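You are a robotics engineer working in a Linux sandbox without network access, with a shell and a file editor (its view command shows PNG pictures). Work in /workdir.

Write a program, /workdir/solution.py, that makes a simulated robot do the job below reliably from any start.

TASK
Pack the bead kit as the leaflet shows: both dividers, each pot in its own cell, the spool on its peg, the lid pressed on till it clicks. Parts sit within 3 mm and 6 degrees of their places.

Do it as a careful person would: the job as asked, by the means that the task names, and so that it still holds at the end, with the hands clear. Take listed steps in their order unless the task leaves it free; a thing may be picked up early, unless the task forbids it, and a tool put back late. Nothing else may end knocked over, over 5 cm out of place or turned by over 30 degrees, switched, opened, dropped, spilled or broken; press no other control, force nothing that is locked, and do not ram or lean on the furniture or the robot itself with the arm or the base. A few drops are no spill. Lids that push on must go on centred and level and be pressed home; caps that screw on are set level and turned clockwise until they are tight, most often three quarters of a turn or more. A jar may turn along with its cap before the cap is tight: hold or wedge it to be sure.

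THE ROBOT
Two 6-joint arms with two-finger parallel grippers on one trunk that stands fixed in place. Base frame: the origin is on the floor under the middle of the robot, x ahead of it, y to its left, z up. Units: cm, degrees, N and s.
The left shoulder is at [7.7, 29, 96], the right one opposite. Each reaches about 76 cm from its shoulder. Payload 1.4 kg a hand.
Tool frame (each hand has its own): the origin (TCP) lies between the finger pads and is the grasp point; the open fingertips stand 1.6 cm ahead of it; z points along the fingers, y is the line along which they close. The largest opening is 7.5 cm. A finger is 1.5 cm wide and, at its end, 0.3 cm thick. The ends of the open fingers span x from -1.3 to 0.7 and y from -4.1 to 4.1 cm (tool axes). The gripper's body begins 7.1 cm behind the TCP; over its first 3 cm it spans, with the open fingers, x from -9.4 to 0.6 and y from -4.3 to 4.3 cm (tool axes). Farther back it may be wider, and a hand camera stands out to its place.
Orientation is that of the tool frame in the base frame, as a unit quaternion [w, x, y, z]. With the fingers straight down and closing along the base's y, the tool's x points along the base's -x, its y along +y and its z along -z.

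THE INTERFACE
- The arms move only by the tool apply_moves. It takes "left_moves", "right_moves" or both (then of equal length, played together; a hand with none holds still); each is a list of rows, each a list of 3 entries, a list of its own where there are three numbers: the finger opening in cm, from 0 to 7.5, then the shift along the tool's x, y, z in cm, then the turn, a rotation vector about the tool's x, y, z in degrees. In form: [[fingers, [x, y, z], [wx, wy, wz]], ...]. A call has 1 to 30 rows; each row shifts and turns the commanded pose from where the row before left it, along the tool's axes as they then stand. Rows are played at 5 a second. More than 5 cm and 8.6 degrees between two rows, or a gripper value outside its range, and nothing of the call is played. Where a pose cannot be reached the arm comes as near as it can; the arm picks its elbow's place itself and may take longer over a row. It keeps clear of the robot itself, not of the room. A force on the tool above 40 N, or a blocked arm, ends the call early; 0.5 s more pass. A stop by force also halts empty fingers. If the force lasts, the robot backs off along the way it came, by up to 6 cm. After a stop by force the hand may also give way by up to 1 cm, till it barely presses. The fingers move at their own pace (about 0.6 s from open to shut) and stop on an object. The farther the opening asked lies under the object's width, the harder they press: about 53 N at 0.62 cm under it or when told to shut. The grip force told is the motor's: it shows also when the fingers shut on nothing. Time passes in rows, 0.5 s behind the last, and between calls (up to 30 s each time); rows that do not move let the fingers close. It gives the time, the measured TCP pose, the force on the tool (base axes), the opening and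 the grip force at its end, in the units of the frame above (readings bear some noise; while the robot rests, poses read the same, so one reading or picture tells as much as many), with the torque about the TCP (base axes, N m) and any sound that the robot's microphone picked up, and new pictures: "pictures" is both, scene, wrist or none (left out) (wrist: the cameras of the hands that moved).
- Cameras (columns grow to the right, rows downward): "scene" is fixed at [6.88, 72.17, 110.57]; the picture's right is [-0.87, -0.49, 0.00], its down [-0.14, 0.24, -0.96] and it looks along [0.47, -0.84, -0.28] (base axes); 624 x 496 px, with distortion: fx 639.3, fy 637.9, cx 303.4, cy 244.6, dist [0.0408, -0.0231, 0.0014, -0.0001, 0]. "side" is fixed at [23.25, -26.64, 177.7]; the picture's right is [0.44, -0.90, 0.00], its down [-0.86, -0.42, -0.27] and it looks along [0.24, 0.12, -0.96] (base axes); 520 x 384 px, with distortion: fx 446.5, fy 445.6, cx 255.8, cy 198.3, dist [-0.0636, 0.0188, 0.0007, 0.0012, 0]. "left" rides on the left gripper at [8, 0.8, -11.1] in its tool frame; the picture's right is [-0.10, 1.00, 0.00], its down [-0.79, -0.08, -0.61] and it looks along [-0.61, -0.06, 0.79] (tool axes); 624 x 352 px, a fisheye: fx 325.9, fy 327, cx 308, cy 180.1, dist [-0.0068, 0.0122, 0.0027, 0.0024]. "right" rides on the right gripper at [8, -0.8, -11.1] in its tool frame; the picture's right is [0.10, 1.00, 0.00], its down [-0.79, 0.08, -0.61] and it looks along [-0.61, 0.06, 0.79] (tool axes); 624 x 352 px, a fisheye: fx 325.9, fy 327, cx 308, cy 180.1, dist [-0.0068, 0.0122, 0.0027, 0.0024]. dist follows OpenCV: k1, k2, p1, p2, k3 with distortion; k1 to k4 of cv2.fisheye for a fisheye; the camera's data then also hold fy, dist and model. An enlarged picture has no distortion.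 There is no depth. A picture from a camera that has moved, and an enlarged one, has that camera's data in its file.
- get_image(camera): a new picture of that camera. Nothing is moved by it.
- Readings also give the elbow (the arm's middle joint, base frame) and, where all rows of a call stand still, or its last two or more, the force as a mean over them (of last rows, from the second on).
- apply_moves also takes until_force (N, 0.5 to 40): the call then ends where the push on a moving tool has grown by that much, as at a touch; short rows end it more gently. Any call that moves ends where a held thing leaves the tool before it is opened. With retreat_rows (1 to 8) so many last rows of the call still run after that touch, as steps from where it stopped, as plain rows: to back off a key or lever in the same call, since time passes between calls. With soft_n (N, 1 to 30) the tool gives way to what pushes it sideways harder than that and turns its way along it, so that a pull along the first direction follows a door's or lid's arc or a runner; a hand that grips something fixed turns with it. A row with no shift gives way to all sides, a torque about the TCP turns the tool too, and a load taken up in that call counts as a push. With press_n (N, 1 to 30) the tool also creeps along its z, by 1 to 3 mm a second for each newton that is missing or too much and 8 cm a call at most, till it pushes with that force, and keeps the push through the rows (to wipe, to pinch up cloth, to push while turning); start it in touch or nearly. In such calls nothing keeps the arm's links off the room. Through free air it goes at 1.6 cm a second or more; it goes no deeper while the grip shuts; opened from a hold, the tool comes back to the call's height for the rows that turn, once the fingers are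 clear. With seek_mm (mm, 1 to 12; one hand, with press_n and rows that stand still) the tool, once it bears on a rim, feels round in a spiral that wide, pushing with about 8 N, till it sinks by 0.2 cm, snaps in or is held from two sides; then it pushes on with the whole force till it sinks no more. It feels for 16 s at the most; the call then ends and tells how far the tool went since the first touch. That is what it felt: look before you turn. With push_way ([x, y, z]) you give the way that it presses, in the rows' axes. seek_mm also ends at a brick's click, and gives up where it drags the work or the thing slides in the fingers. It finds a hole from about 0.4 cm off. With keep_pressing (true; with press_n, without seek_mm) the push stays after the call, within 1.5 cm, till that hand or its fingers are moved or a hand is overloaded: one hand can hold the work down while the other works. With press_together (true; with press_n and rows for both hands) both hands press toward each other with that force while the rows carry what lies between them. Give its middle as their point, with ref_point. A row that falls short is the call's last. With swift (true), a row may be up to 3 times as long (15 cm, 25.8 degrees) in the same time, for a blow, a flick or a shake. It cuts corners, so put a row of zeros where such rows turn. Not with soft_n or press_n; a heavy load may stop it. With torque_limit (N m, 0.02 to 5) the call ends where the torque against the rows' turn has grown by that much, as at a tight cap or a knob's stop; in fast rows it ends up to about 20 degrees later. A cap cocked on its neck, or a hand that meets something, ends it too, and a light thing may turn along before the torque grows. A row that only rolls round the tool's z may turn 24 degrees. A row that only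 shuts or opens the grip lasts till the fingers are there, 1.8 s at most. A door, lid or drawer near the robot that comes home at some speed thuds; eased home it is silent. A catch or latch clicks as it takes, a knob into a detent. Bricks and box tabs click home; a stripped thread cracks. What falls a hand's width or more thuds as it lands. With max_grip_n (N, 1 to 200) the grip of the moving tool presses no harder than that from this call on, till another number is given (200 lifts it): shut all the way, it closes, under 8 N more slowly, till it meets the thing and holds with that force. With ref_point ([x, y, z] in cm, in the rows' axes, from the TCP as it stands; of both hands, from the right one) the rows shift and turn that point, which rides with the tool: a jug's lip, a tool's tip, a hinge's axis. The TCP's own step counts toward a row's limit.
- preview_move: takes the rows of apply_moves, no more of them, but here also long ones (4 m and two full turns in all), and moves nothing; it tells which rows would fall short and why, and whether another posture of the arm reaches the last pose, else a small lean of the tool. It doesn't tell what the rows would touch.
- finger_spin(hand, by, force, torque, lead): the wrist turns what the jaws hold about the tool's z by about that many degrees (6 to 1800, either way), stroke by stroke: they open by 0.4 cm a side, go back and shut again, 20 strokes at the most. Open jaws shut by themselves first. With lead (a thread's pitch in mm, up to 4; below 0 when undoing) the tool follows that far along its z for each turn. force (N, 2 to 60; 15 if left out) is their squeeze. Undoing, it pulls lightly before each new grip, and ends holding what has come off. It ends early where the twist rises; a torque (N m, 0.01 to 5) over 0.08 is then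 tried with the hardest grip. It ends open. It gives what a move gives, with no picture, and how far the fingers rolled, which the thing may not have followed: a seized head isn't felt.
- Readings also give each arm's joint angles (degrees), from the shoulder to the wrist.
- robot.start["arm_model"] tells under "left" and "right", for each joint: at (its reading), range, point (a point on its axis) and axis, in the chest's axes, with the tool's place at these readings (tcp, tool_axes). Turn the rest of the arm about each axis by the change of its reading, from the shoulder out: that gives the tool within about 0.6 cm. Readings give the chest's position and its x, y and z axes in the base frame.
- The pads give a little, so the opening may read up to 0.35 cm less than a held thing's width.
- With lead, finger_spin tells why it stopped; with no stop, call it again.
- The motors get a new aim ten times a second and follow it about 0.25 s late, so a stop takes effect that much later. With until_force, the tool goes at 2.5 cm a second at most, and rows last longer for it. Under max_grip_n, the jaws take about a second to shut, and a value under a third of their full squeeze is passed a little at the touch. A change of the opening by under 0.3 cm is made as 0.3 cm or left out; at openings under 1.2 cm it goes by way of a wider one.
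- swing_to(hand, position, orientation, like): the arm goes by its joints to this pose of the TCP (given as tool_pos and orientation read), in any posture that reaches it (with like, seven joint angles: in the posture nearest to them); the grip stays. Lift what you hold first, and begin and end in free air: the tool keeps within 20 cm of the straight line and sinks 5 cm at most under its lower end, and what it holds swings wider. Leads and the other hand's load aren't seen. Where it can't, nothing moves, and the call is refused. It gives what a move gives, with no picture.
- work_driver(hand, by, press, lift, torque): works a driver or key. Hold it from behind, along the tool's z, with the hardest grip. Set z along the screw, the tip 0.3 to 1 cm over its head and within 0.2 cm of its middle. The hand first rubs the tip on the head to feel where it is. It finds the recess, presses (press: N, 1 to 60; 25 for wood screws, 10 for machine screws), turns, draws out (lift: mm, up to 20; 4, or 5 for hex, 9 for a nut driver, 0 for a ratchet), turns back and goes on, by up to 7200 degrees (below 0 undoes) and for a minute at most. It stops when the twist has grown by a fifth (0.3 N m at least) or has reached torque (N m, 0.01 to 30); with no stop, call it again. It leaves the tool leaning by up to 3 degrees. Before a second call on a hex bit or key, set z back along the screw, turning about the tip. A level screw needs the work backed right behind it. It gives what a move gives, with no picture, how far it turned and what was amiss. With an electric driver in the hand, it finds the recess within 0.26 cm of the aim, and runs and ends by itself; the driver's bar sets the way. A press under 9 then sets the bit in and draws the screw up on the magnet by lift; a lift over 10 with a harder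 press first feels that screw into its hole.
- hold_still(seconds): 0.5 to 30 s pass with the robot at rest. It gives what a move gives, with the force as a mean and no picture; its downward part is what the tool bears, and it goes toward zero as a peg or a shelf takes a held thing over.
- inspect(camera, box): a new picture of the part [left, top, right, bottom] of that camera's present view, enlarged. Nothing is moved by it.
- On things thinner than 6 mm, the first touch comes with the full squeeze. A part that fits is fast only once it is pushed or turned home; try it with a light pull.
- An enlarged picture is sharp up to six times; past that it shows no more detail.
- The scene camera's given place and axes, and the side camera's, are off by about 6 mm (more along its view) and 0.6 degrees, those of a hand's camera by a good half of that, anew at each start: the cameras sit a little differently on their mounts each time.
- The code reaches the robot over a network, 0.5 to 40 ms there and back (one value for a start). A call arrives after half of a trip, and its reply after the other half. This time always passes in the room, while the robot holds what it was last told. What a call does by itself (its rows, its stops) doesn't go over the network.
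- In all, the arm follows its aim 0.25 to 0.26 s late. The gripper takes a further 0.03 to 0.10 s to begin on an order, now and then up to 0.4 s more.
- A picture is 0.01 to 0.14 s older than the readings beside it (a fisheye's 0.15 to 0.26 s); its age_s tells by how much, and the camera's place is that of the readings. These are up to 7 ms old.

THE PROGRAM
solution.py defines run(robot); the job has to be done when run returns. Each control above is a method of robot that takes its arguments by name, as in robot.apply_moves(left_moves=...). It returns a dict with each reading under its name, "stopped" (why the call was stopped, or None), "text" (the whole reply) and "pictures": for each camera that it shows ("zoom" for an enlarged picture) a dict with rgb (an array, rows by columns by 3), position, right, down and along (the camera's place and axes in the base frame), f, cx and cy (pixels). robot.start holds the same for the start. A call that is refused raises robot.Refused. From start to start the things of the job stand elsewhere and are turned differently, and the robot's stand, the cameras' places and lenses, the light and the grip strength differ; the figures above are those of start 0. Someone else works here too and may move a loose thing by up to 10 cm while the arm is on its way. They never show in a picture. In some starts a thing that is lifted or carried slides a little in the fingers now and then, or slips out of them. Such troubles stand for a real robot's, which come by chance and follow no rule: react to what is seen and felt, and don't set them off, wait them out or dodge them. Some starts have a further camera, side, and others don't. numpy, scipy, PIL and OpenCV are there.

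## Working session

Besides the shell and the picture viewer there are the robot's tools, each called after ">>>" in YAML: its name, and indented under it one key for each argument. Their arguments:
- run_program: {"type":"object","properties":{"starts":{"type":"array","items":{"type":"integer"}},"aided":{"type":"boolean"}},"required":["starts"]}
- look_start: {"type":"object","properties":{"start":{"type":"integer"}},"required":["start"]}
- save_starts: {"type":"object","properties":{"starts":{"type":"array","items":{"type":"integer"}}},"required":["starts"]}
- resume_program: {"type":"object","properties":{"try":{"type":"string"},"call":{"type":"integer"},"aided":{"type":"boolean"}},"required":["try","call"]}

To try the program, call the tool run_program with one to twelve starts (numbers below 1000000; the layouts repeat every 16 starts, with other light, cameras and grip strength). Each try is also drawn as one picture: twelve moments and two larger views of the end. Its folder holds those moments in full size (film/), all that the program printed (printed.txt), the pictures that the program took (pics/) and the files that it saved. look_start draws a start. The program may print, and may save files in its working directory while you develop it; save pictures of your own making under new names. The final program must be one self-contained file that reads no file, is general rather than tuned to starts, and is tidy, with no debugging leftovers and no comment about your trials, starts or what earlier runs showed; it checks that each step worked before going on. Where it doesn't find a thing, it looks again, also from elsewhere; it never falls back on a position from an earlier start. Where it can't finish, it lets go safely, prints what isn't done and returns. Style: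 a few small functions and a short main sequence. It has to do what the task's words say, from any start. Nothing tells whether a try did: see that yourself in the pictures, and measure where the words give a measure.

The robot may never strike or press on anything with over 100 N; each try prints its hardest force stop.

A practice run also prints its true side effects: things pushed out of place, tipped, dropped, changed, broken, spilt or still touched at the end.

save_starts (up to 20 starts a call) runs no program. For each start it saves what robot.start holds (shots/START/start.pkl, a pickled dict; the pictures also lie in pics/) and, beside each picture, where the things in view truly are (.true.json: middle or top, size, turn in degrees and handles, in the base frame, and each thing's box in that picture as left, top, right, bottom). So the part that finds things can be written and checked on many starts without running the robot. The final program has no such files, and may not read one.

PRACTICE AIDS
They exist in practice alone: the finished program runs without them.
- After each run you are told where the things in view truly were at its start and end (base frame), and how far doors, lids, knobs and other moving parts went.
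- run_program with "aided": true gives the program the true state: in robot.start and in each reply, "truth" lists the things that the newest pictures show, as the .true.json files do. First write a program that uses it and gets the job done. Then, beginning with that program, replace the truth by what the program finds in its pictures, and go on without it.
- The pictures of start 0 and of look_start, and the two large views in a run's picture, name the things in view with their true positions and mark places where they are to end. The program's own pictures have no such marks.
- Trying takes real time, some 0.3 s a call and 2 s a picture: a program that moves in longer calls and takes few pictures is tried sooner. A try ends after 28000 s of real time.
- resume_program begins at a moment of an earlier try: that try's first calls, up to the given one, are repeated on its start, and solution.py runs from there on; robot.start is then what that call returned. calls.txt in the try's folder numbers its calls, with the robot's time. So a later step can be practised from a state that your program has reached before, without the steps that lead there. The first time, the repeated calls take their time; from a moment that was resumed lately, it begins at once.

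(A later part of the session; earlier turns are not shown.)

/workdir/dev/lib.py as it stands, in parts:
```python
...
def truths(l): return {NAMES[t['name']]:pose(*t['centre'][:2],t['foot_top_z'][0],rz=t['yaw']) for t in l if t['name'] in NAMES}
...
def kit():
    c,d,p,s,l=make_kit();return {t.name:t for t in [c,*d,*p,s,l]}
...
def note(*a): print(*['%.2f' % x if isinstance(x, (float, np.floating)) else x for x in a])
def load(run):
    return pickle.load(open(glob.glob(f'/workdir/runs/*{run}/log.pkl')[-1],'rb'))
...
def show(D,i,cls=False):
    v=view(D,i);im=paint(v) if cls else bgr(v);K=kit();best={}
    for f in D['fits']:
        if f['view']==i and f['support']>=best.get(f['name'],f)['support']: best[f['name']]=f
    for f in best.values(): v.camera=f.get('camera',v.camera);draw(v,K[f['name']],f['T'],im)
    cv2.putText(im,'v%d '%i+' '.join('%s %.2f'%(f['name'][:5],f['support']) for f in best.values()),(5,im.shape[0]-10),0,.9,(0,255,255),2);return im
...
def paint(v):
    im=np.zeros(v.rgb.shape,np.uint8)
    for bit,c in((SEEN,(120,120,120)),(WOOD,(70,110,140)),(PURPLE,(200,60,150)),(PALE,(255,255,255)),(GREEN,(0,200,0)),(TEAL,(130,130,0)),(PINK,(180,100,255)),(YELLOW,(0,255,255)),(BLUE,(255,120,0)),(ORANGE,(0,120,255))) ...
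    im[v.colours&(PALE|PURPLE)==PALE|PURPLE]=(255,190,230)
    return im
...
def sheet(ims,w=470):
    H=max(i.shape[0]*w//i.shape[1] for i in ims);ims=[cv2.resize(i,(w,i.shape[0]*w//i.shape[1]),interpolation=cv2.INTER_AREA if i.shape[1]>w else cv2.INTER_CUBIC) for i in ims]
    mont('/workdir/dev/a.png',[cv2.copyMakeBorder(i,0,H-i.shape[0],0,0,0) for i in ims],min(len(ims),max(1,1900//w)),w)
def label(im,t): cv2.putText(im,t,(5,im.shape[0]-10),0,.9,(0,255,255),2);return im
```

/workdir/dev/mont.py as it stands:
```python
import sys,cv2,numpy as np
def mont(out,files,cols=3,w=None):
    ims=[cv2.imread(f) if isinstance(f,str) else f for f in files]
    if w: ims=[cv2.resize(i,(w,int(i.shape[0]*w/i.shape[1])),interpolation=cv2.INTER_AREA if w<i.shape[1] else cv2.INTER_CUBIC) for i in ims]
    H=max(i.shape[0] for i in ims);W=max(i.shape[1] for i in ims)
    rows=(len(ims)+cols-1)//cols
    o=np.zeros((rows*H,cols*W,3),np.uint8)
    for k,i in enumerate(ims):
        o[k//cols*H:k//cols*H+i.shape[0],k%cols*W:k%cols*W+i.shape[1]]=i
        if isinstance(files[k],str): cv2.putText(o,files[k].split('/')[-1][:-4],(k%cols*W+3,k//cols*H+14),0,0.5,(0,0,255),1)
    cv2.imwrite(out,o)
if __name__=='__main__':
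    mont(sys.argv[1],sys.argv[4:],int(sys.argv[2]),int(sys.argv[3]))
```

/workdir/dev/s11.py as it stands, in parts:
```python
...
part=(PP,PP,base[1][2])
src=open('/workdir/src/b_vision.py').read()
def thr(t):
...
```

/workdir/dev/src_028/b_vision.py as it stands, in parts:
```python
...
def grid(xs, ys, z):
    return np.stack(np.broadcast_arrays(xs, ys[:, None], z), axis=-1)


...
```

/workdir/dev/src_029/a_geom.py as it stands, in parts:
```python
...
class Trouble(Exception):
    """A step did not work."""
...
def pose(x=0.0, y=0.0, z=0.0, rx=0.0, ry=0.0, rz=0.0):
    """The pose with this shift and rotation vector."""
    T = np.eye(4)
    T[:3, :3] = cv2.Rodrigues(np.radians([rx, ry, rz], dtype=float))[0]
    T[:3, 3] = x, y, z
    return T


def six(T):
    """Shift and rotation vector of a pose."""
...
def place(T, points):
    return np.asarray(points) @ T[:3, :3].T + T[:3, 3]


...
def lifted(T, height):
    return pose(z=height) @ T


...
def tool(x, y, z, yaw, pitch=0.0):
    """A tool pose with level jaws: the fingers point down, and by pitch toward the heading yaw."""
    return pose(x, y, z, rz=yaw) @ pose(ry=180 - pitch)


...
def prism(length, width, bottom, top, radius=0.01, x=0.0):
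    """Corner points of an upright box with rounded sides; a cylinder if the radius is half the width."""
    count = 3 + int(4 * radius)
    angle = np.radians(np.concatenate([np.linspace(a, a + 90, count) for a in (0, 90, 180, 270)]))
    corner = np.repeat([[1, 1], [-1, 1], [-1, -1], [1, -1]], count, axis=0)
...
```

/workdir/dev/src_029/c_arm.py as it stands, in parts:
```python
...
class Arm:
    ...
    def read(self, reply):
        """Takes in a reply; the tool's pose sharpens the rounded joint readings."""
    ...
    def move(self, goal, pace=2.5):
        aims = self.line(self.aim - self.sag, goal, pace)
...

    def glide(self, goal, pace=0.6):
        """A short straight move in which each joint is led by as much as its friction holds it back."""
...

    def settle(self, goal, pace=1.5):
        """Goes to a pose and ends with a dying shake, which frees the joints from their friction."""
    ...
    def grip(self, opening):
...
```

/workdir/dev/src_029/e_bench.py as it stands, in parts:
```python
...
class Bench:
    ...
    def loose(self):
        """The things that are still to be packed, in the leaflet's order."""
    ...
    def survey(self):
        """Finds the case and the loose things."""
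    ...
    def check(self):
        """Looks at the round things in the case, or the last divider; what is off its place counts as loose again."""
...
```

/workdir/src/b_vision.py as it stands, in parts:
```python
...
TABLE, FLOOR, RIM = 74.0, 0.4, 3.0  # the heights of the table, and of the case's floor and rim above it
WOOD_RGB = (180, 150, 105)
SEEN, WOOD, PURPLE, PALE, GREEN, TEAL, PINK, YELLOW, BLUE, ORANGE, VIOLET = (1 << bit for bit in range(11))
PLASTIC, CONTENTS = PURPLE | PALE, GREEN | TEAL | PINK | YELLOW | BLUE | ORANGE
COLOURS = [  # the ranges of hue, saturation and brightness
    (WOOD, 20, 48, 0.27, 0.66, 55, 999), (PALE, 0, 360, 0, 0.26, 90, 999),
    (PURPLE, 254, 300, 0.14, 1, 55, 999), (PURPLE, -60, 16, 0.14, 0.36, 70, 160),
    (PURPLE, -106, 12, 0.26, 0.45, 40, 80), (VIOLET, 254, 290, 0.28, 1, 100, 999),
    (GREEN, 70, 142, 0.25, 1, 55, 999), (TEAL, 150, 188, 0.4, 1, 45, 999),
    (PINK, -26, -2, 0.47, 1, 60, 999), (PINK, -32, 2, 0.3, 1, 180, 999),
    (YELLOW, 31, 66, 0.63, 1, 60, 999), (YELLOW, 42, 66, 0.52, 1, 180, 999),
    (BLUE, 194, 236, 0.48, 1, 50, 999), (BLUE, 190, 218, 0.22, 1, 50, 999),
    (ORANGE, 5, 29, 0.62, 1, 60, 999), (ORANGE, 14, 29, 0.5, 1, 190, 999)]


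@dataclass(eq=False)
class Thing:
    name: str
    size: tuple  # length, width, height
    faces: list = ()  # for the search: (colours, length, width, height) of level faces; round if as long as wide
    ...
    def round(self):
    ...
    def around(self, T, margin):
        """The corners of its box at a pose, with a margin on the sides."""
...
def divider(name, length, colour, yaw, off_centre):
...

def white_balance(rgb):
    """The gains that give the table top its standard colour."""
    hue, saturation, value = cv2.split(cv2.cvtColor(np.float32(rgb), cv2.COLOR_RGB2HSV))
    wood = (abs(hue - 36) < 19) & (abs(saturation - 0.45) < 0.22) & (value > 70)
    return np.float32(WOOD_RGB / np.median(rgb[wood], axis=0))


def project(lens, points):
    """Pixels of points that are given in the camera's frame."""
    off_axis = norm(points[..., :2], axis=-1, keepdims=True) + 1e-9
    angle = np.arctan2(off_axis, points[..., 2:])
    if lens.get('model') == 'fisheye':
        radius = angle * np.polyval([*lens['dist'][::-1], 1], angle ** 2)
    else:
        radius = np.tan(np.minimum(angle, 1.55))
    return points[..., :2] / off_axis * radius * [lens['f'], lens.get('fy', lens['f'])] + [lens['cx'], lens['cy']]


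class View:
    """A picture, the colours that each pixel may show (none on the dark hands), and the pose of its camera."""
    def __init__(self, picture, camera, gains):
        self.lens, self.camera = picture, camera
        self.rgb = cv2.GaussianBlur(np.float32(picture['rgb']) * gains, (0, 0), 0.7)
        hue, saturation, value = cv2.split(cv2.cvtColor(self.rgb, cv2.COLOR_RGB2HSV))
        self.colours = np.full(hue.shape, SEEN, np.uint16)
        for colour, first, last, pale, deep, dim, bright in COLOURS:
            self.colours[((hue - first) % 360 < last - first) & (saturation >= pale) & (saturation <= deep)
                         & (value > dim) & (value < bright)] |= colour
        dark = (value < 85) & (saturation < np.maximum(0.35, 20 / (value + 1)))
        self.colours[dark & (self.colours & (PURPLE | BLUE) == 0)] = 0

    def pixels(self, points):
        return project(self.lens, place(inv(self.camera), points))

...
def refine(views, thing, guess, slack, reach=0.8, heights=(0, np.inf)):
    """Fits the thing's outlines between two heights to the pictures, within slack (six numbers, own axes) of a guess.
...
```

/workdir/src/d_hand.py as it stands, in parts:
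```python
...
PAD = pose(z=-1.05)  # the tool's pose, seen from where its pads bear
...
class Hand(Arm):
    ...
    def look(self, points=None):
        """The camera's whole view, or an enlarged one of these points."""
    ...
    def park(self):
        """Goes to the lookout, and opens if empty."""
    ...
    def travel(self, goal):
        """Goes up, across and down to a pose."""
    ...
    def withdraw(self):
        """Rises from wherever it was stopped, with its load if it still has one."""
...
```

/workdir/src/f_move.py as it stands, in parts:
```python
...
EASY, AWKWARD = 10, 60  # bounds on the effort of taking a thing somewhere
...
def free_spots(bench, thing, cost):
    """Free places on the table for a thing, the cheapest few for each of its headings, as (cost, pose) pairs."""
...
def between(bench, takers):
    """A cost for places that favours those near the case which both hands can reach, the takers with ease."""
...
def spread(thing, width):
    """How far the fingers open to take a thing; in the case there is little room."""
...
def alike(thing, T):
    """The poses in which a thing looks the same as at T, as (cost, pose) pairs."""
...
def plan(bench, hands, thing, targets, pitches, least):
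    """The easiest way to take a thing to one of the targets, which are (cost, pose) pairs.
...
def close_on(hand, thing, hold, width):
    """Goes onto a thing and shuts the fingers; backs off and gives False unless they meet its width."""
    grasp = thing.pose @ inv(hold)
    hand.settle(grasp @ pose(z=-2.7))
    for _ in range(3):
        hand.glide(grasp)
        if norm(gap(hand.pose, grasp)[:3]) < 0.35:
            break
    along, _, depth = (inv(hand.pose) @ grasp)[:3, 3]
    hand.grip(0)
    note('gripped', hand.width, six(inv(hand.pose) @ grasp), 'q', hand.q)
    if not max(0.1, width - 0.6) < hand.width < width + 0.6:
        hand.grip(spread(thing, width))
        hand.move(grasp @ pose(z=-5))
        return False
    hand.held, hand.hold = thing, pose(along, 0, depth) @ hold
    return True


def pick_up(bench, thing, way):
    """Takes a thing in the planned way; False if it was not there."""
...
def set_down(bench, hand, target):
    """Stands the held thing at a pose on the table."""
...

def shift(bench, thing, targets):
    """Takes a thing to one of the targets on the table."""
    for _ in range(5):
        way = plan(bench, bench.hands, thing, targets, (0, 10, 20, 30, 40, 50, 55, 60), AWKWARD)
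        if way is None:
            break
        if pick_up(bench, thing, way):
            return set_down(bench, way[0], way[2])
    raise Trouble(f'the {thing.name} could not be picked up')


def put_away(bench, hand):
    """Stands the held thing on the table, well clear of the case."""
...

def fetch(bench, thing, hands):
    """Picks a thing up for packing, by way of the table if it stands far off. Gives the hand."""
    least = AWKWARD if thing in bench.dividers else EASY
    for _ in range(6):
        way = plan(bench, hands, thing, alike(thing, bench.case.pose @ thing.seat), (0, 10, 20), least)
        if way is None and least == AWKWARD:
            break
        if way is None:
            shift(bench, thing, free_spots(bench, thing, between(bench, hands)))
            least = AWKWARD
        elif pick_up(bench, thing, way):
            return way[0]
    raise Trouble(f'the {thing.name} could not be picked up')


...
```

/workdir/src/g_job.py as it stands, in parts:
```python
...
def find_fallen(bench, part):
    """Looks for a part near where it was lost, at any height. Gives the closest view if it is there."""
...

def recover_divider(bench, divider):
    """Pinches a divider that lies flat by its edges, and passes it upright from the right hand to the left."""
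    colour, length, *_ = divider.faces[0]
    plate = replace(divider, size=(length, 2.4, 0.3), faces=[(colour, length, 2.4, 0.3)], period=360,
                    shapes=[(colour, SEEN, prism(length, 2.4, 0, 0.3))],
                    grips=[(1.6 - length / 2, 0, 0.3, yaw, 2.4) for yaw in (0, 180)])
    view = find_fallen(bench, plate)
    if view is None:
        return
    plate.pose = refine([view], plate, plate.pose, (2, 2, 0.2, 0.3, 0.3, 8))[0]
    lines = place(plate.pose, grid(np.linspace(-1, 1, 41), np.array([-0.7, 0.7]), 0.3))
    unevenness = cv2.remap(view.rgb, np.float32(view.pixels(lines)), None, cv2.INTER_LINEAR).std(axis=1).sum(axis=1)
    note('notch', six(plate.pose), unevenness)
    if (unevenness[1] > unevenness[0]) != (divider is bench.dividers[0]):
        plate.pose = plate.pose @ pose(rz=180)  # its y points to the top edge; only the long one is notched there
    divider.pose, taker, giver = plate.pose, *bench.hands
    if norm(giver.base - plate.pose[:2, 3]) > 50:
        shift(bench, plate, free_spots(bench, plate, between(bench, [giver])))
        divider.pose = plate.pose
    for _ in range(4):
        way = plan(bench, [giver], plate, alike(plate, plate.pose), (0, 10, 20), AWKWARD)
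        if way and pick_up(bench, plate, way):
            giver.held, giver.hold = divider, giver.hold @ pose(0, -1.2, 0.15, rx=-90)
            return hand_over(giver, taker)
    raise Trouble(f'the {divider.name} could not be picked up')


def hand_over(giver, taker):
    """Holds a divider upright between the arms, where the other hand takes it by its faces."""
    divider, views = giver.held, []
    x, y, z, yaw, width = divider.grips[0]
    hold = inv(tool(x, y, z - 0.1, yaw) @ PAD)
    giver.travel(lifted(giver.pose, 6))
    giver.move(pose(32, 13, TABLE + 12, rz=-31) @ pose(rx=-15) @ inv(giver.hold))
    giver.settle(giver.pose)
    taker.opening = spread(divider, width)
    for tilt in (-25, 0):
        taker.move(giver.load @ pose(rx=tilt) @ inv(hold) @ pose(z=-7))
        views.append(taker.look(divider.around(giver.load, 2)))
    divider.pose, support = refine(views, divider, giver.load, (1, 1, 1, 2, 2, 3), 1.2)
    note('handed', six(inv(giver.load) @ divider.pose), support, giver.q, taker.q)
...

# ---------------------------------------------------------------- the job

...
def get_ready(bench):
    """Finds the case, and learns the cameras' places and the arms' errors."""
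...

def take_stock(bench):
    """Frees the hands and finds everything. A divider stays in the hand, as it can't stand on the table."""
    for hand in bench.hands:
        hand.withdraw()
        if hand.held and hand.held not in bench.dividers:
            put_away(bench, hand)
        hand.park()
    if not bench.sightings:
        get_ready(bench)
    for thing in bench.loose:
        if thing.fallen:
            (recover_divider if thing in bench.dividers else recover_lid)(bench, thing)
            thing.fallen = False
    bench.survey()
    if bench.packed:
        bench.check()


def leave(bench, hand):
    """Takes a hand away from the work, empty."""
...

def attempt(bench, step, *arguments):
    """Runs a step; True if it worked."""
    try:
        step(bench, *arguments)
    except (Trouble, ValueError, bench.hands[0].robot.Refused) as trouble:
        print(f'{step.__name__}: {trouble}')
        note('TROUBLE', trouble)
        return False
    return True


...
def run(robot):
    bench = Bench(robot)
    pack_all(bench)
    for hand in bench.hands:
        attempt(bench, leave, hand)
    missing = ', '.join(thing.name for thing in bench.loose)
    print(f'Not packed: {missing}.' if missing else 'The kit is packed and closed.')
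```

View /workdir/dev/a.png

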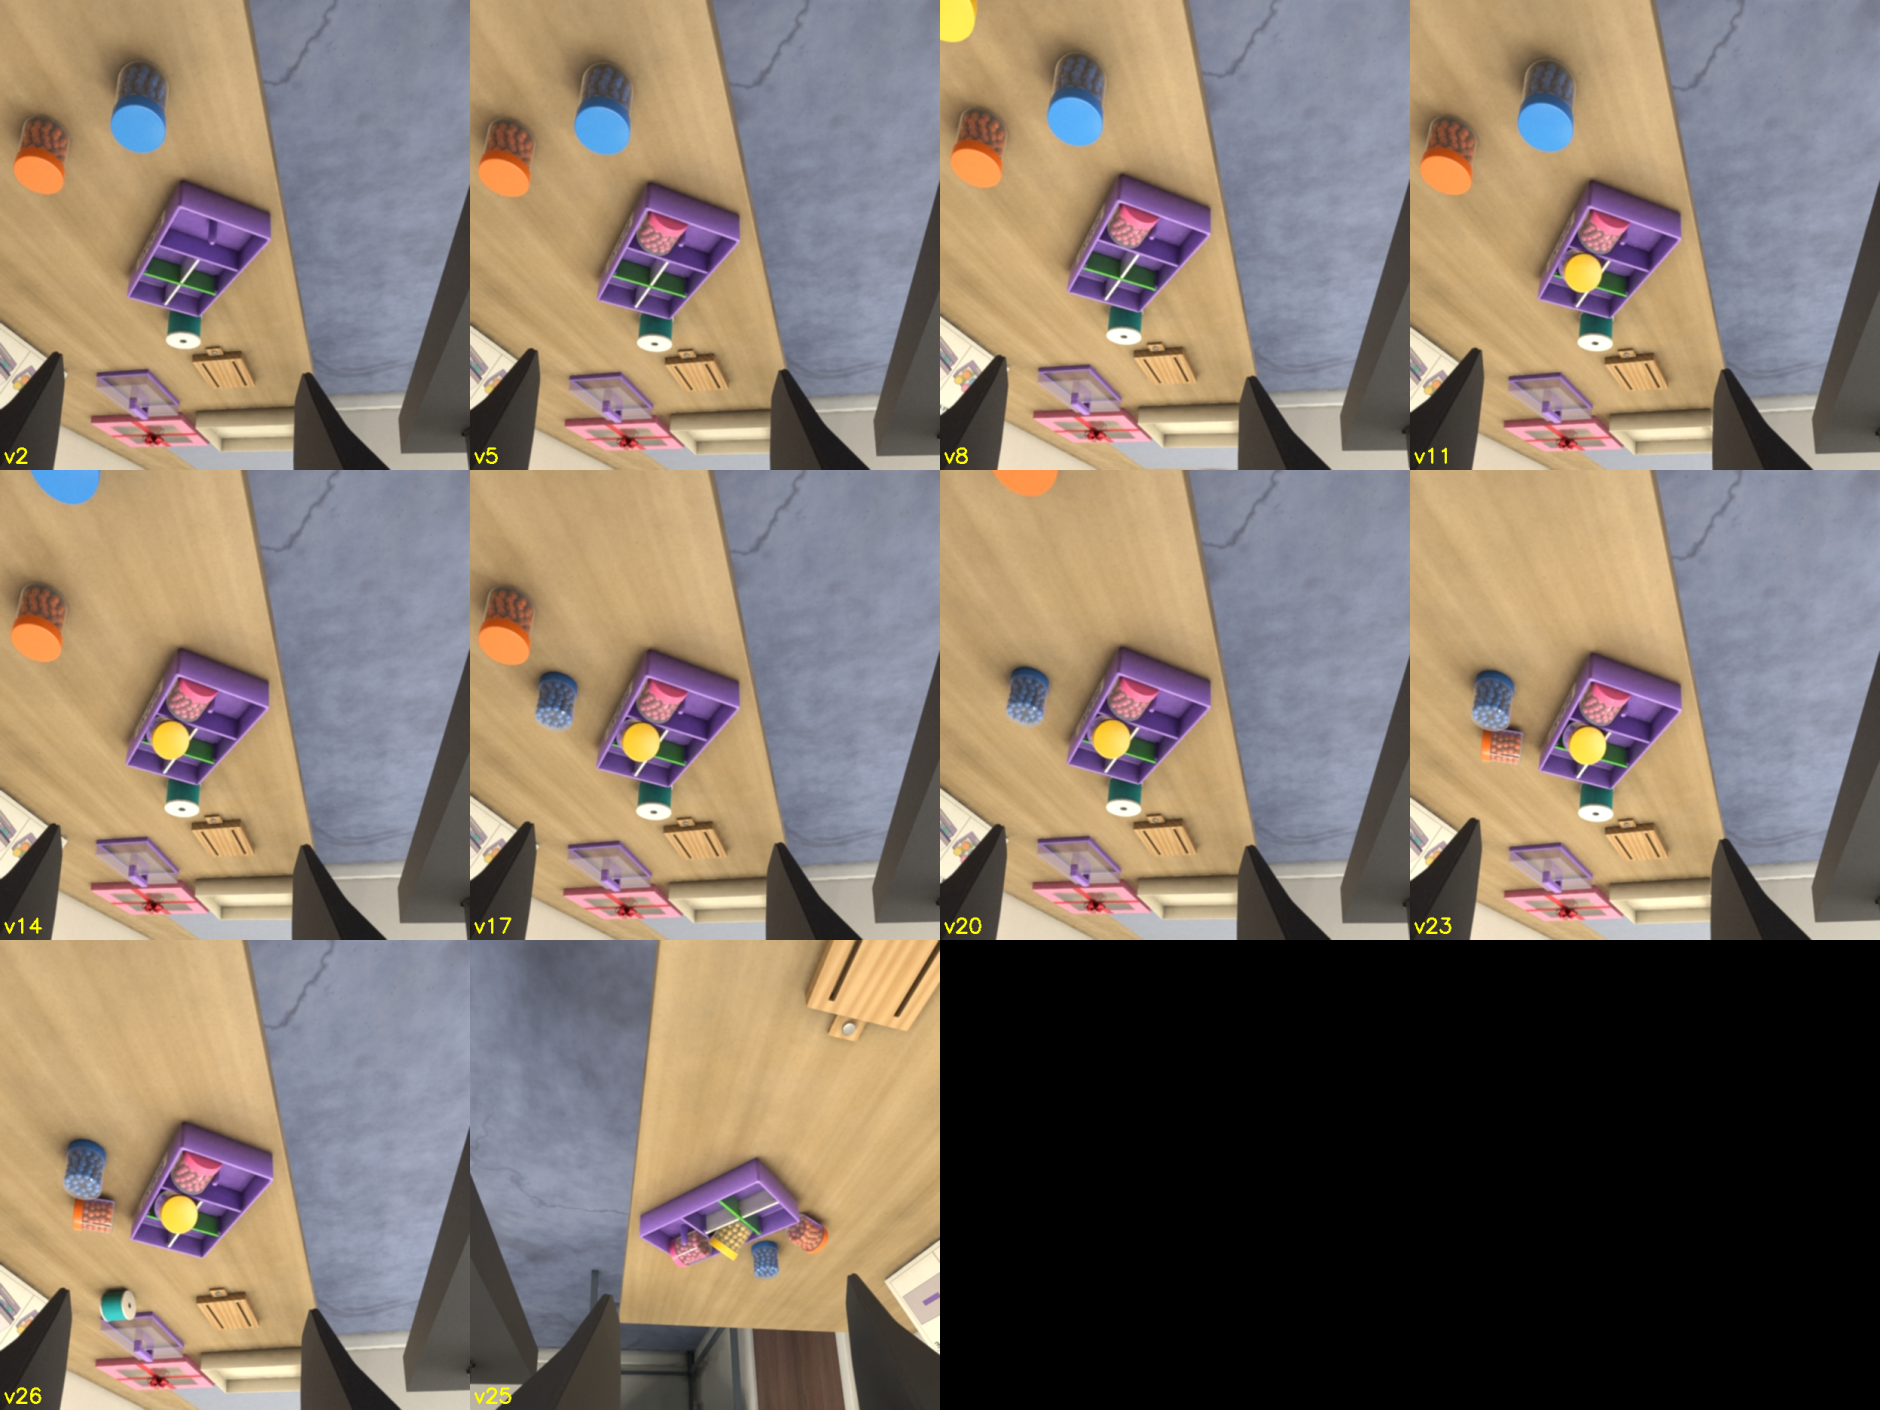

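```bash
cd /workdir/dev; cat > o6.py <<'EOF'
from lib import *
K=kit();S={}
for run in sys.argv[1:]:
  D=load(run);S={}
  for i,d in enumerate(D['views']):
    if i<45 or i>200: continue
    raw=cv2.imdecode(d['pic']['rgb'],1);v=View({**d['pic'],'rgb':raw},d['camera'],d['gains']);T=truths(d['truth'].values())
    side=D['calls'][d['call']-1][1]['camera']
    hsv=cv2.cvtColor(np.float32(raw),cv2.COLOR_RGB2HSV)
    P={n:place(T[n],[[x,y,K[n].size[2]] for x in (-1,0,1) for y in (-1,0,1)])for n in T if K[n].round}
    if 'case' in T: P['case']=place(T['case'],[[x,y,.3] for x in (-6,1.5,5) for y in (-2,2)]);P['wood']=place(T['case'],[[x,y,0] for x in (-13,0,13) for y in (-9,9)])
    for n,p in P.items():
        for x,y in v.pixels(p).astype(int):
            if 0<=x<raw.shape[1] and 0<=y<raw.shape[0] and raw[y,x].max()>=250: S.setdefault((side,n),[]).append(hsv[y,x,:2])
  for k,a in sorted(S.items()):
    a=np.array(a)
    if len(a)>15: print(run,k,len(a),'hue',np.percentile(a[:,0],[5,25,50,75,95]).round(),'sat',np.percentile(a[:,1],[5,25,50,75,95]))
EOF
python3 o6.py 029_start1019 022_start37 022_start47 029_start1015 | sed 's/\.00//g' | cut -c1-170; cat p5.py
```

```text
029_start1019 ('left', 'blue pot') 320 hue [  35   60  180  183  197] sat [ 0.01  0.25  0.40  0.51  0.54]
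029_start1019 ('left', 'case') 198 hue [ 265  271  277  288  300] sat [ 0.02  0.27  0.34  0.39  0.44]
029_start1019 ('left', 'orange pot') 191 hue [ 37  41  43  45  47] sat [ 0.36  0.50  0.57  0.63  0.69]
029_start1019 ('left', 'pink pot') 388 hue [  43  300  300  307  327] sat [ 0.08  0.17  0.26  0.32  0.40]
029_start1019 ('left', 'spool') 216 hue [   0   37   43   60  120] sat [ 0  0  0.09  0.33  0.35]
029_start1019 ('left', 'wood') 230 hue [ 36  43  48  55  60] sat [ 0.21  0.26  0.29  0.32  0.37]
029_start1019 ('left', 'yellow pot') 300 hue [ 37  44  59  60  60] sat [ 0.30  0.35  0.45  0.53  0.63]
029_start1019 ('right', 'blue pot') 32 hue [ 206  210  210  211  211] sat [ 0.65  0.67  0.68  0.69  0.70]
029_start1019 ('right', 'orange pot') 40 hue [ 20  21  22  22  23] sat [ 0.44  0.46  0.52  0.58  0.70]
029_start1019 ('right', 'pink pot') 70 hue [ 331  334  335  336  338] sat [ 0.38  0.41  0.44  0.45  0.47]
029_start1019 ('right', 'spool') 131 hue [  0  18  30  47  98] sat [ 0  0.02  0.04  0.05  0.06]
029_start1019 ('right', 'yellow pot') 97 hue [ 46  48  50  52  54] sat [ 0.60  0.65  0.67  0.73  0.77]
022_start37 ('left', 'blue pot') 239 hue [ 199  202  204  205  206] sat [ 0.60  0.63  0.65  0.66  0.68]
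022_start37 ('left', 'case') 75 hue [ 274  276  278  279  283] sat [ 0.32  0.35  0.37  0.38  0.39]
022_start37 ('left', 'orange pot') 352 hue [ 28  30  31  34  43] sat [ 0.18  0.48  0.51  0.53  0.55]
022_start37 ('left', 'pink pot') 192 hue [ 330  335  337  340  347] sat [ 0.34  0.37  0.39  0.42  0.44]
022_start37 ('left', 'spool') 299 hue [   0    0   48   72  300] sat [ 0  0  0.01  0.02  0.10]
022_start37 ('left', 'wood') 21 hue [ 33  33  34  35  37] sat [ 0.40  0.40  0.41  0.42  0.43]
022_start37 ('left', 'yellow pot') 82 hue [ 53  54  57  60  60] sat [ 0.50  0.55  0.58  0.61  0.63]
022_start37 ('right', 'blue pot') 276 hue [ 200  204  206  208  211] sat [ 0.32  0.50  0.59  0.61  0.66]
022_start37 ('right', 'case') 54 hue [ 271  272  275  279  287] sat [ 0.19  0.25  0.29  0.32  0.37]
022_start37 ('right', 'orange pot') 107 hue [ 26  28  29  31  50] sat [ 0.11  0.44  0.49  0.54  0.62]
022_start37 ('right', 'pink pot') 187 hue [ 333  337  339  341  343] sat [ 0.35  0.39  0.43  0.46  0.55]
022_start37 ('right', 'spool') 312 hue [   0    0   60   82  240] sat [ 0  0  0  0.02  0.05]
022_start37 ('right', 'yellow pot') 158 hue [ 51  55  57  59  60] sat [ 0.53  0.58  0.61  0.65  0.68]
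022_start47 ('left', 'blue pot') 139 hue [ 207  209  209  210  212] sat [ 0.55  0.68  0.70  0.72  0.74]
022_start47 ('left', 'case') 53 hue [   0   50   52   56  337] sat [ 0  0.02  0.65  0.68  0.81]
022_start47 ('left', 'orange pot') 161 hue [ 23  24  25  26  27] sat [ 0.65  0.68  0.69  0.71  0.77]
022_start47 ('left', 'pink pot') 221 hue [ 331  334  335  336  338] sat [ 0.40  0.46  0.49  0.51  0.57]
022_start47 ('left', 'spool') 215 hue [   0    0   40  135  300] sat [ 0  0  0.01  0.01  0.03]
022_start47 ('left', 'yellow pot') 243 hue [ 48  50  52  54  58] sat [ 0.54  0.64  0.67  0.70  0.87]
022_start47 ('right', 'blue pot') 177 hue [ 183  186  191  199  212] sat [ 0.47  0.51  0.54  0.60  0.72]
022_start47 ('right', 'case') 82 hue [ 184  201  282  314  334] sat [ 0.19  0.30  0.41  0.50  0.66]
022_start47 ('right', 'orange pot') 314 hue [ 34  38  40  44  53] sat [ 0.29  0.41  0.52  0.56  0.63]
022_start47 ('right', 'pink pot') 320 hue [ 300  302  314  325  334] sat [ 0.20  0.24  0.31  0.43  0.50]
022_start47 ('right', 'spool') 147 hue [   0    0    0  120  300] sat [ 0  0  0  0  0.01]
022_start47 ('right', 'wood') 80 hue [ 38  39  42  46  51] sat [ 0.24  0.29  0.32  0.33  0.35]
022_start47 ('right', 'yellow pot') 284 hue [ 43  59  60  60  60] sat [ 0.32  0.44  0.51  0.58  0.69]
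029_start1015 ('left', 'blue pot') 42 hue [ 201  203  209  210  211] sat [ 0.57  0.67  0.68  0.75  0.76]
029_start1015 ('left', 'case') 28 hue [ 202  208  212  266  268] sat [ 0.22  0.44  0.67  0.74  0.76]
029_start1015 ('left', 'orange pot') 119 hue [ 25  28  29  30  32] sat [ 0.56  0.66  0.68  0.71  0.79]
029_start1015 ('left', 'pink pot') 151 hue [ 323  326  330  334  338] sat [ 0.39  0.41  0.44  0.53  0.57]
029_start1015 ('left', 'wood') 16 hue [  0  32  33  35  99] sat [ 0  0.36  0.40  0.41  0.42]
029_start1015 ('left', 'yellow pot') 216 hue [ 48  59  60  60  60] sat [ 0.53  0.60  0.63  0.66  0.86]
import lib
from lib import *
EV=pickle.load(open('EV.pkl','rb'))
def mk(d):
    p=dict(d['pic']);p['rgb']=cv2.imdecode(p['rgb'],1);return View(p,d['camera'],d['gains'])
def truth(e):
    t=e['t'];T={n:truths([x])[n] for n,x in t.items()};c=T['case']
    ys=[yaw_of(c)]+[yaw_of(c)+wrap(yaw_of(T[n])-yaw_of(c),90) for n in ('long divider','short divider') if norm(T[n][:2,3]-c[:2,3])<.3 and t[n]['centre'][2]<75.8]
    return place(inv(pose(*c[:3,3],rz=np.mean(ys))),t[e['f']['name']]['centre'])
def test(only=''):
    K=kit();R=[]
    for e in EV:
        f=e['f'];th=K[f['name']]
        if only not in th.name: continue
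        views=[];cs=[]
        for x in e['vs']:
            v=mk(x['d']);seen,su=lib.refine([v],K['case'],x['cf']['guess'],*x['cf']['args']);v.camera=e['casepose']@inv(seen)@v.camera;views.append(v);cs.append(su)
        T,su=lib.refine(views,th,f['guess'],*f['args']);mid=[0,0,th.size[2]/2];t=truth(e)
        R.append(dict(name=th.name,check=e['check'],run=e['run'],view=f['view'],err=place(inv(e['casepose'])@T,mid)-t,su=su,cs=min(cs),old=place(inv(e['casepose'])@f['T'],mid)-t,osu=f['support'],yaw=yaw_of(e['casepose']),z=t[2]))
    return R
def report(R,key='err',sk='su'):
    for n in K0:
        for c in (0,1):
            r=[x for x in R if x['name']==n and x['check']==c]
            if r:
                E=np.array([place(pose(rz=x['yaw']),x[key]) for x in r]);S=np.array([x[sk] for x in r])
                print('%-14s %s n%3d'%(n,'chk' if c else 'obs',len(r)),'mean',np.median(E,0),'rms',np.sqrt((E**2).mean(0)),'worst',np.sort(norm(E[:,:2],axis=1))[-3:],'sup %.2f'%S.mean(),np.sort(S)[:3],'case',np.sort([x['cs'] for x in r])[:2])
K0=list(kit())
if __name__=='__main__':
    R=test(*sys.argv[1:2]);report(R)
    if len(sys.argv)>2: print('old');report(R,'old','osu')
    pickle.dump(R,open('R.pkl','wb'))
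```

```bash
cd /workdir; cat > /tmp/e3.py <<'EOF'
import sys; sys.path.insert(0,'dev'); from ed import sub
s=open('src/b_vision.py').read()
a=s.index('COLOURS = [');b=s.index('\n\n\n@dataclass')
s=s[:a]+'''COLOURS = [  # the ranges of hue, saturation and brightness
    (WOOD, 20, 48, 0.27, 0.66, 55, 999), (PALE, 0, 360, 0, 0.26, 90, 999),
    (PURPLE, 254, 300, 0.14, 1, 55, 999), (PURPLE, -60, 16, 0.14, 0.36, 70, 160),
    (PURPLE, -106, 12, 0.26, 0.45, 40, 80), (VIOLET, 254, 290, 0.28, 1, 100, 999),
    (GREEN, 70, 142, 0.25, 1, 55, 999), (TEAL, 150, 188, 0.4, 1, 45, 999),
    (PINK, -26, -2, 0.47, 1, 60, 999), (PINK, -32, 2, 0.3, 1, 180, 999),
    (YELLOW, 31, 66, 0.63, 1, 60, 999), (YELLOW, 42, 66, 0.52, 1, 180, 999),
    (BLUE, 194, 236, 0.48, 1, 50, 999), (BLUE, 190, 218, 0.22, 1, 50, 999),
    (ORANGE, 5, 29, 0.62, 1, 60, 999), (ORANGE, 14, 29, 0.5, 1, 190, 999)]
GLARE = [  # the ranges of hue and saturation where the picture is overexposed
    (WOOD, 28, 62, 0.14, 0.48), (PALE, 0, 360, 0, 0.18), (PURPLE, 254, 303, 0.04, 1), (VIOLET, 254, 290, 0.25, 1),
    (GREEN, 70, 142, 0.25, 1), (PINK, -62, 2, 0.16, 1), (YELLOW, 45, 66, 0.41, 1), (BLUE, 178, 225, 0.2, 1),
    (ORANGE, 10, 48, 0.47, 1)]'''+s[b:]
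a=s.index('def white_balance');b=s.index('def project')
s=s[:a]+'''def classify(rgb, ranges):
    """The colours that each pixel may show."""
    hsv = cv2.cvtColor(rgb, cv2.COLOR_RGB2HSV)
    colours = np.full(rgb.shape[:2], SEEN, np.uint16)
    for colour, first, last, *bounds in ranges:
        match = (hsv[..., 0] - first) % 360 < last - first
        for channel, low, high in zip((1, 2), bounds[::2], bounds[1::2]):
            match &= (hsv[..., channel] >= low) & (hsv[..., channel] <= high)
        colours[match] |= colour
    return colours


def white_balance(rgb):
    """The gains that give the table top its standard colour; its blue is the last to be overexposed."""
    wood = rgb[classify(np.float32(rgb), [(WOOD, 17, 61, 0.2, 0.67, 70, 999)]) > SEEN]
    tint = np.median(wood[wood.max(axis=1) < 250], axis=0)
    return np.float32(WOOD_RGB / tint * tint[2] / np.median(wood[:, 2]))


'''+s[b:]
a=s.index("        self.rgb = cv2.Gauss");b=s.index('\n    def pixels')
s=s[:a]+'''        raw = cv2.GaussianBlur(np.float32(picture['rgb']), (0, 0), 0.7)
        self.rgb = raw * gains
        self.colours = np.where(raw.max(axis=2) < 252, classify(self.rgb, COLOURS), classify(raw, GLARE))
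        value, chroma = self.rgb.max(axis=2), np.ptp(self.rgb, axis=2)
        self.colours[(value < 85) & (chroma < np.maximum(0.35 * value, 20)) & (self.colours & (PURPLE | BLUE) == 0)] = 0
'''+s[b:]
open('src/b_vision.py','w').write(s)

s=open('src/g_job.py').read()
a=s.index('def recover_divider');b=s.index('# ---------------------------------------------------------------- the job')
s=s[:a]+'''def recover_divider(bench, divider):
    """Gets a divider that lies flat into the left hand. The plate's y points to the divider's top edge."""
    colour, length, *_ = divider.faces[0]
    plate = replace(divider, size=(length, 2.4, 0.3), faces=[(colour, length, 2.4, 0.3)], period=360,
                    shapes=[(colour, SEEN, prism(length, 2.4, 0, 0.3))],
                    grips=[(1.6 - length / 2, 0, 0.3, yaw, 2.4) for yaw in (0, 180)])
    view = find_fallen(bench, plate)
    if view is None:
        return
    plate.pose, support = refine([view], plate, plate.pose, (2, 2, 0.3, 8, 8, 8))
    lines = view.pixels(place(plate.pose, grid(np.linspace(-1, 1, 41), np.array([-0.7, 0.7]), 0.3)))
    notched = cv2.remap(view.rgb, np.float32(lines), None, cv2.INTER_LINEAR).std(axis=1).sum(axis=1)
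    note('notch', six(plate.pose), support, notched)
    if (notched[1] > notched[0]) != (divider is bench.dividers[0]):  # the long one is notched at the top
        plate.pose = plate.pose @ pose(rz=180)
    if support > 0.55 and not attempt(bench, hand_over, plate, divider):
        free_hands(bench)
        divider.pose = plate.pose


def hand_over(bench, plate, divider):
    """The right hand pinches the plate by its edges and holds it upright; the left one takes it by its faces."""
    taker, giver = bench.hands
    if norm(giver.base - plate.pose[:2, 3]) > 50:
        shift(bench, plate, free_spots(bench, plate, between(bench, [giver])))
    take(bench, [giver], plate, alike(plate, plate.pose))
    giver.travel(lifted(giver.pose, 6))
    giver.move(pose(32, 13, TABLE + 13, rz=-31) @ pose(rx=75) @ inv(giver.hold))
    giver.settle(giver.pose)
    *grip, width = divider.grips[0]
    guess, hold, views = giver.load @ pose(0, -1.2, 0.15, rx=-90), inv(tool(*grip) @ PAD), []
    taker.opening = spread(divider, width)
    for tilt in (-25, 0):
        taker.move(guess @ pose(rx=tilt) @ inv(hold) @ pose(z=-7))
        views.append(taker.look(divider.around(guess, 2)))
    fits = [refine(views, divider, guess @ pose(0, y, z), (1, 1, 1, 2, 2, 3), 1.2) for y, z in product((-0.8, 0, 0.8), repeat=2)]
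    divider.pose, support = max(fits, key=itemgetter(1))
    note('handed', six(inv(guess) @ divider.pose), support, [round(s, 2) for _, s in fits], giver.q, taker.q)
    if support < 0.3 or not close_on(taker, divider, hold, width):
        raise Trouble(f'the {divider.name} did not pass from hand to hand')
    giver.held = None
    giver.grip(4)
    giver.glide(giver.pose @ pose(z=-2))
    giver.move(giver.pose @ pose(z=-5))


'''+s[b:]
a=s.index('def take_stock');b=s.index('def attempt')
s=s[:a]+'''def take_stock(bench):
    """Frees the hands and finds everything."""
    free_hands(bench)
    if not bench.sightings:
        get_ready(bench)
    thing = bench.loose[0]
    if thing.fallen and not thing.round:
        (recover_lid if thing is bench.lid else recover_divider)(bench, thing)
    bench.survey()
    if bench.packed:
        bench.check()


'''+s[b:]
s=s.replace('attempt(bench, leave, hand)','attempt(bench, leave, hand, [])')
open('src/g_job.py','w').write(s)
sub('f_move.py',
('''    hand.held, hand.hold = thing, pose(along, 0, depth) @ hold
''','''    hand.held, hand.hold, thing.fallen = thing, pose(along, 0, depth) @ hold, False
'''),
('''def shift(bench, thing, targets):
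    """Takes a thing to one of the targets on the table."""
    for _ in range(5):
        way = plan(bench, bench.hands, thing, targets, (0, 10, 20, 30, 40, 50, 55, 60), AWKWARD)
        if way is None:
            break
        if pick_up(bench, thing, way):
            return set_down(bench, way[0], way[2])
    raise Trouble(f'the {thing.name} could not be picked up')
''','''def take(bench, hands, thing, targets):
    """Picks a thing up so that it can be taken to one of the targets. Gives the hand and that target."""
    for _ in range(5):
        way = plan(bench, hands, thing, targets, (0, 10, 20, 30, 40, 50, 55, 60), AWKWARD)
        if way is None:
            break
        if pick_up(bench, thing, way):
            return way[0], way[2]
    raise Trouble(f'the {thing.name} could not be picked up')


def shift(bench, thing, targets):
    """Takes a thing to one of the targets on the table."""
    set_down(bench, *take(bench, bench.hands, thing, targets))
'''),
('''def fetch(bench''','''def leave(bench, hand, kept):
    """Takes a hand away from the work, empty unless it holds one of the things to be kept."""
    hand.withdraw()
    if hand.held and hand.held not in kept:
        put_away(bench, hand)
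    hand.park()


def free_hands(bench):
    """A divider stays in the hand, as it can't stand on the table."""
    for hand in bench.hands:
        leave(bench, hand, bench.dividers)


def fetch(bench'''),
)
EOF
cp -r src dev/src_034; python3 /tmp/e3.py; ./build.sh; cd dev; cat > o7.py <<'EOF'
from lib import *
import importlib.util
old={}
for f in sorted(glob.glob('/workdir/dev/src_029/*.py')): exec(compile(open(f).read(),f,'exec'),old)
D=load('029_start1019');ims=[]
def raw(i): return cv2.imdecode(D['views'][i]['pic']['rgb'],1)
print(white_balance(raw(6)),white_balance(raw(32)),white_balance(raw(0)))
g=white_balance(raw(32))
for i in (10,13,108,131,140,51,52,76):
    d=D['views'][i];v=View({**d['pic'],'rgb':raw(i)},d['camera'],g if d['gains'][0]<.8 else d['gains'])
    ims+= [label(raw(i)[...,::-1].copy(),'v%d'%i),paint(v)]
sheet(ims,470)
for d in sorted(glob.glob('/workdir/shots/*'))[::6]:
    s=pickle.load(open(d+'/start.pkl','rb'))
    print(*[white_balance(s['pictures'][k]['rgb'])/old['white_balance'](s['pictures'][k]['rgb']) for k in ('left','right')])
EOF
python3 o7.py
```

```text
[ 0.67  0.67  0.63] [ 0.64  0.64  0.58] [ 0.64  0.64  0.59]
[ 0.99  0.99  1.00] [ 1.00  1.01  1.00]
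[ 1.00  1.00  1.00] [ 1.00  1.00  1.01]
[ 1.00  1.00  1.00] [ 1.00  1.00  1.00]
[ 1.00  1.00  0.99] [ 1.00  1.01  1.00]
[ 0.99  0.99  0.98] [ 1.00  1.00  1.00]
[ 1.00  1.00  1.00] [ 1.00  1.01  1.00]
[ 1.00  1.00  1.00] [ 1.00  1.00  1.00]
[ 1.01  1.00  1.01] [ 1.00  1.00  1.00]
[ 1.00  1.00  0.99] [ 1.00  1.00  1.00]
[ 1.00  1.00  1.00] [ 1.00  1.00  1.00]
[ 1.00  1.00  1.00] [ 1.00  1.00  1.00]
[ 1.01  1.00  0.99] [ 1.01  1.01  1.00]
[ 0.99  0.99  0.98] [ 1.00  1.00  1.00]
[ 1.00  0.99  1.00] [ 1.00  1.00  1.00]
[ 1.00  1.00  1.00] [ 1.00  1.00  1.00]
[ 1.00  0.99  0.99] [ 1.00  1.01  1.00]
```

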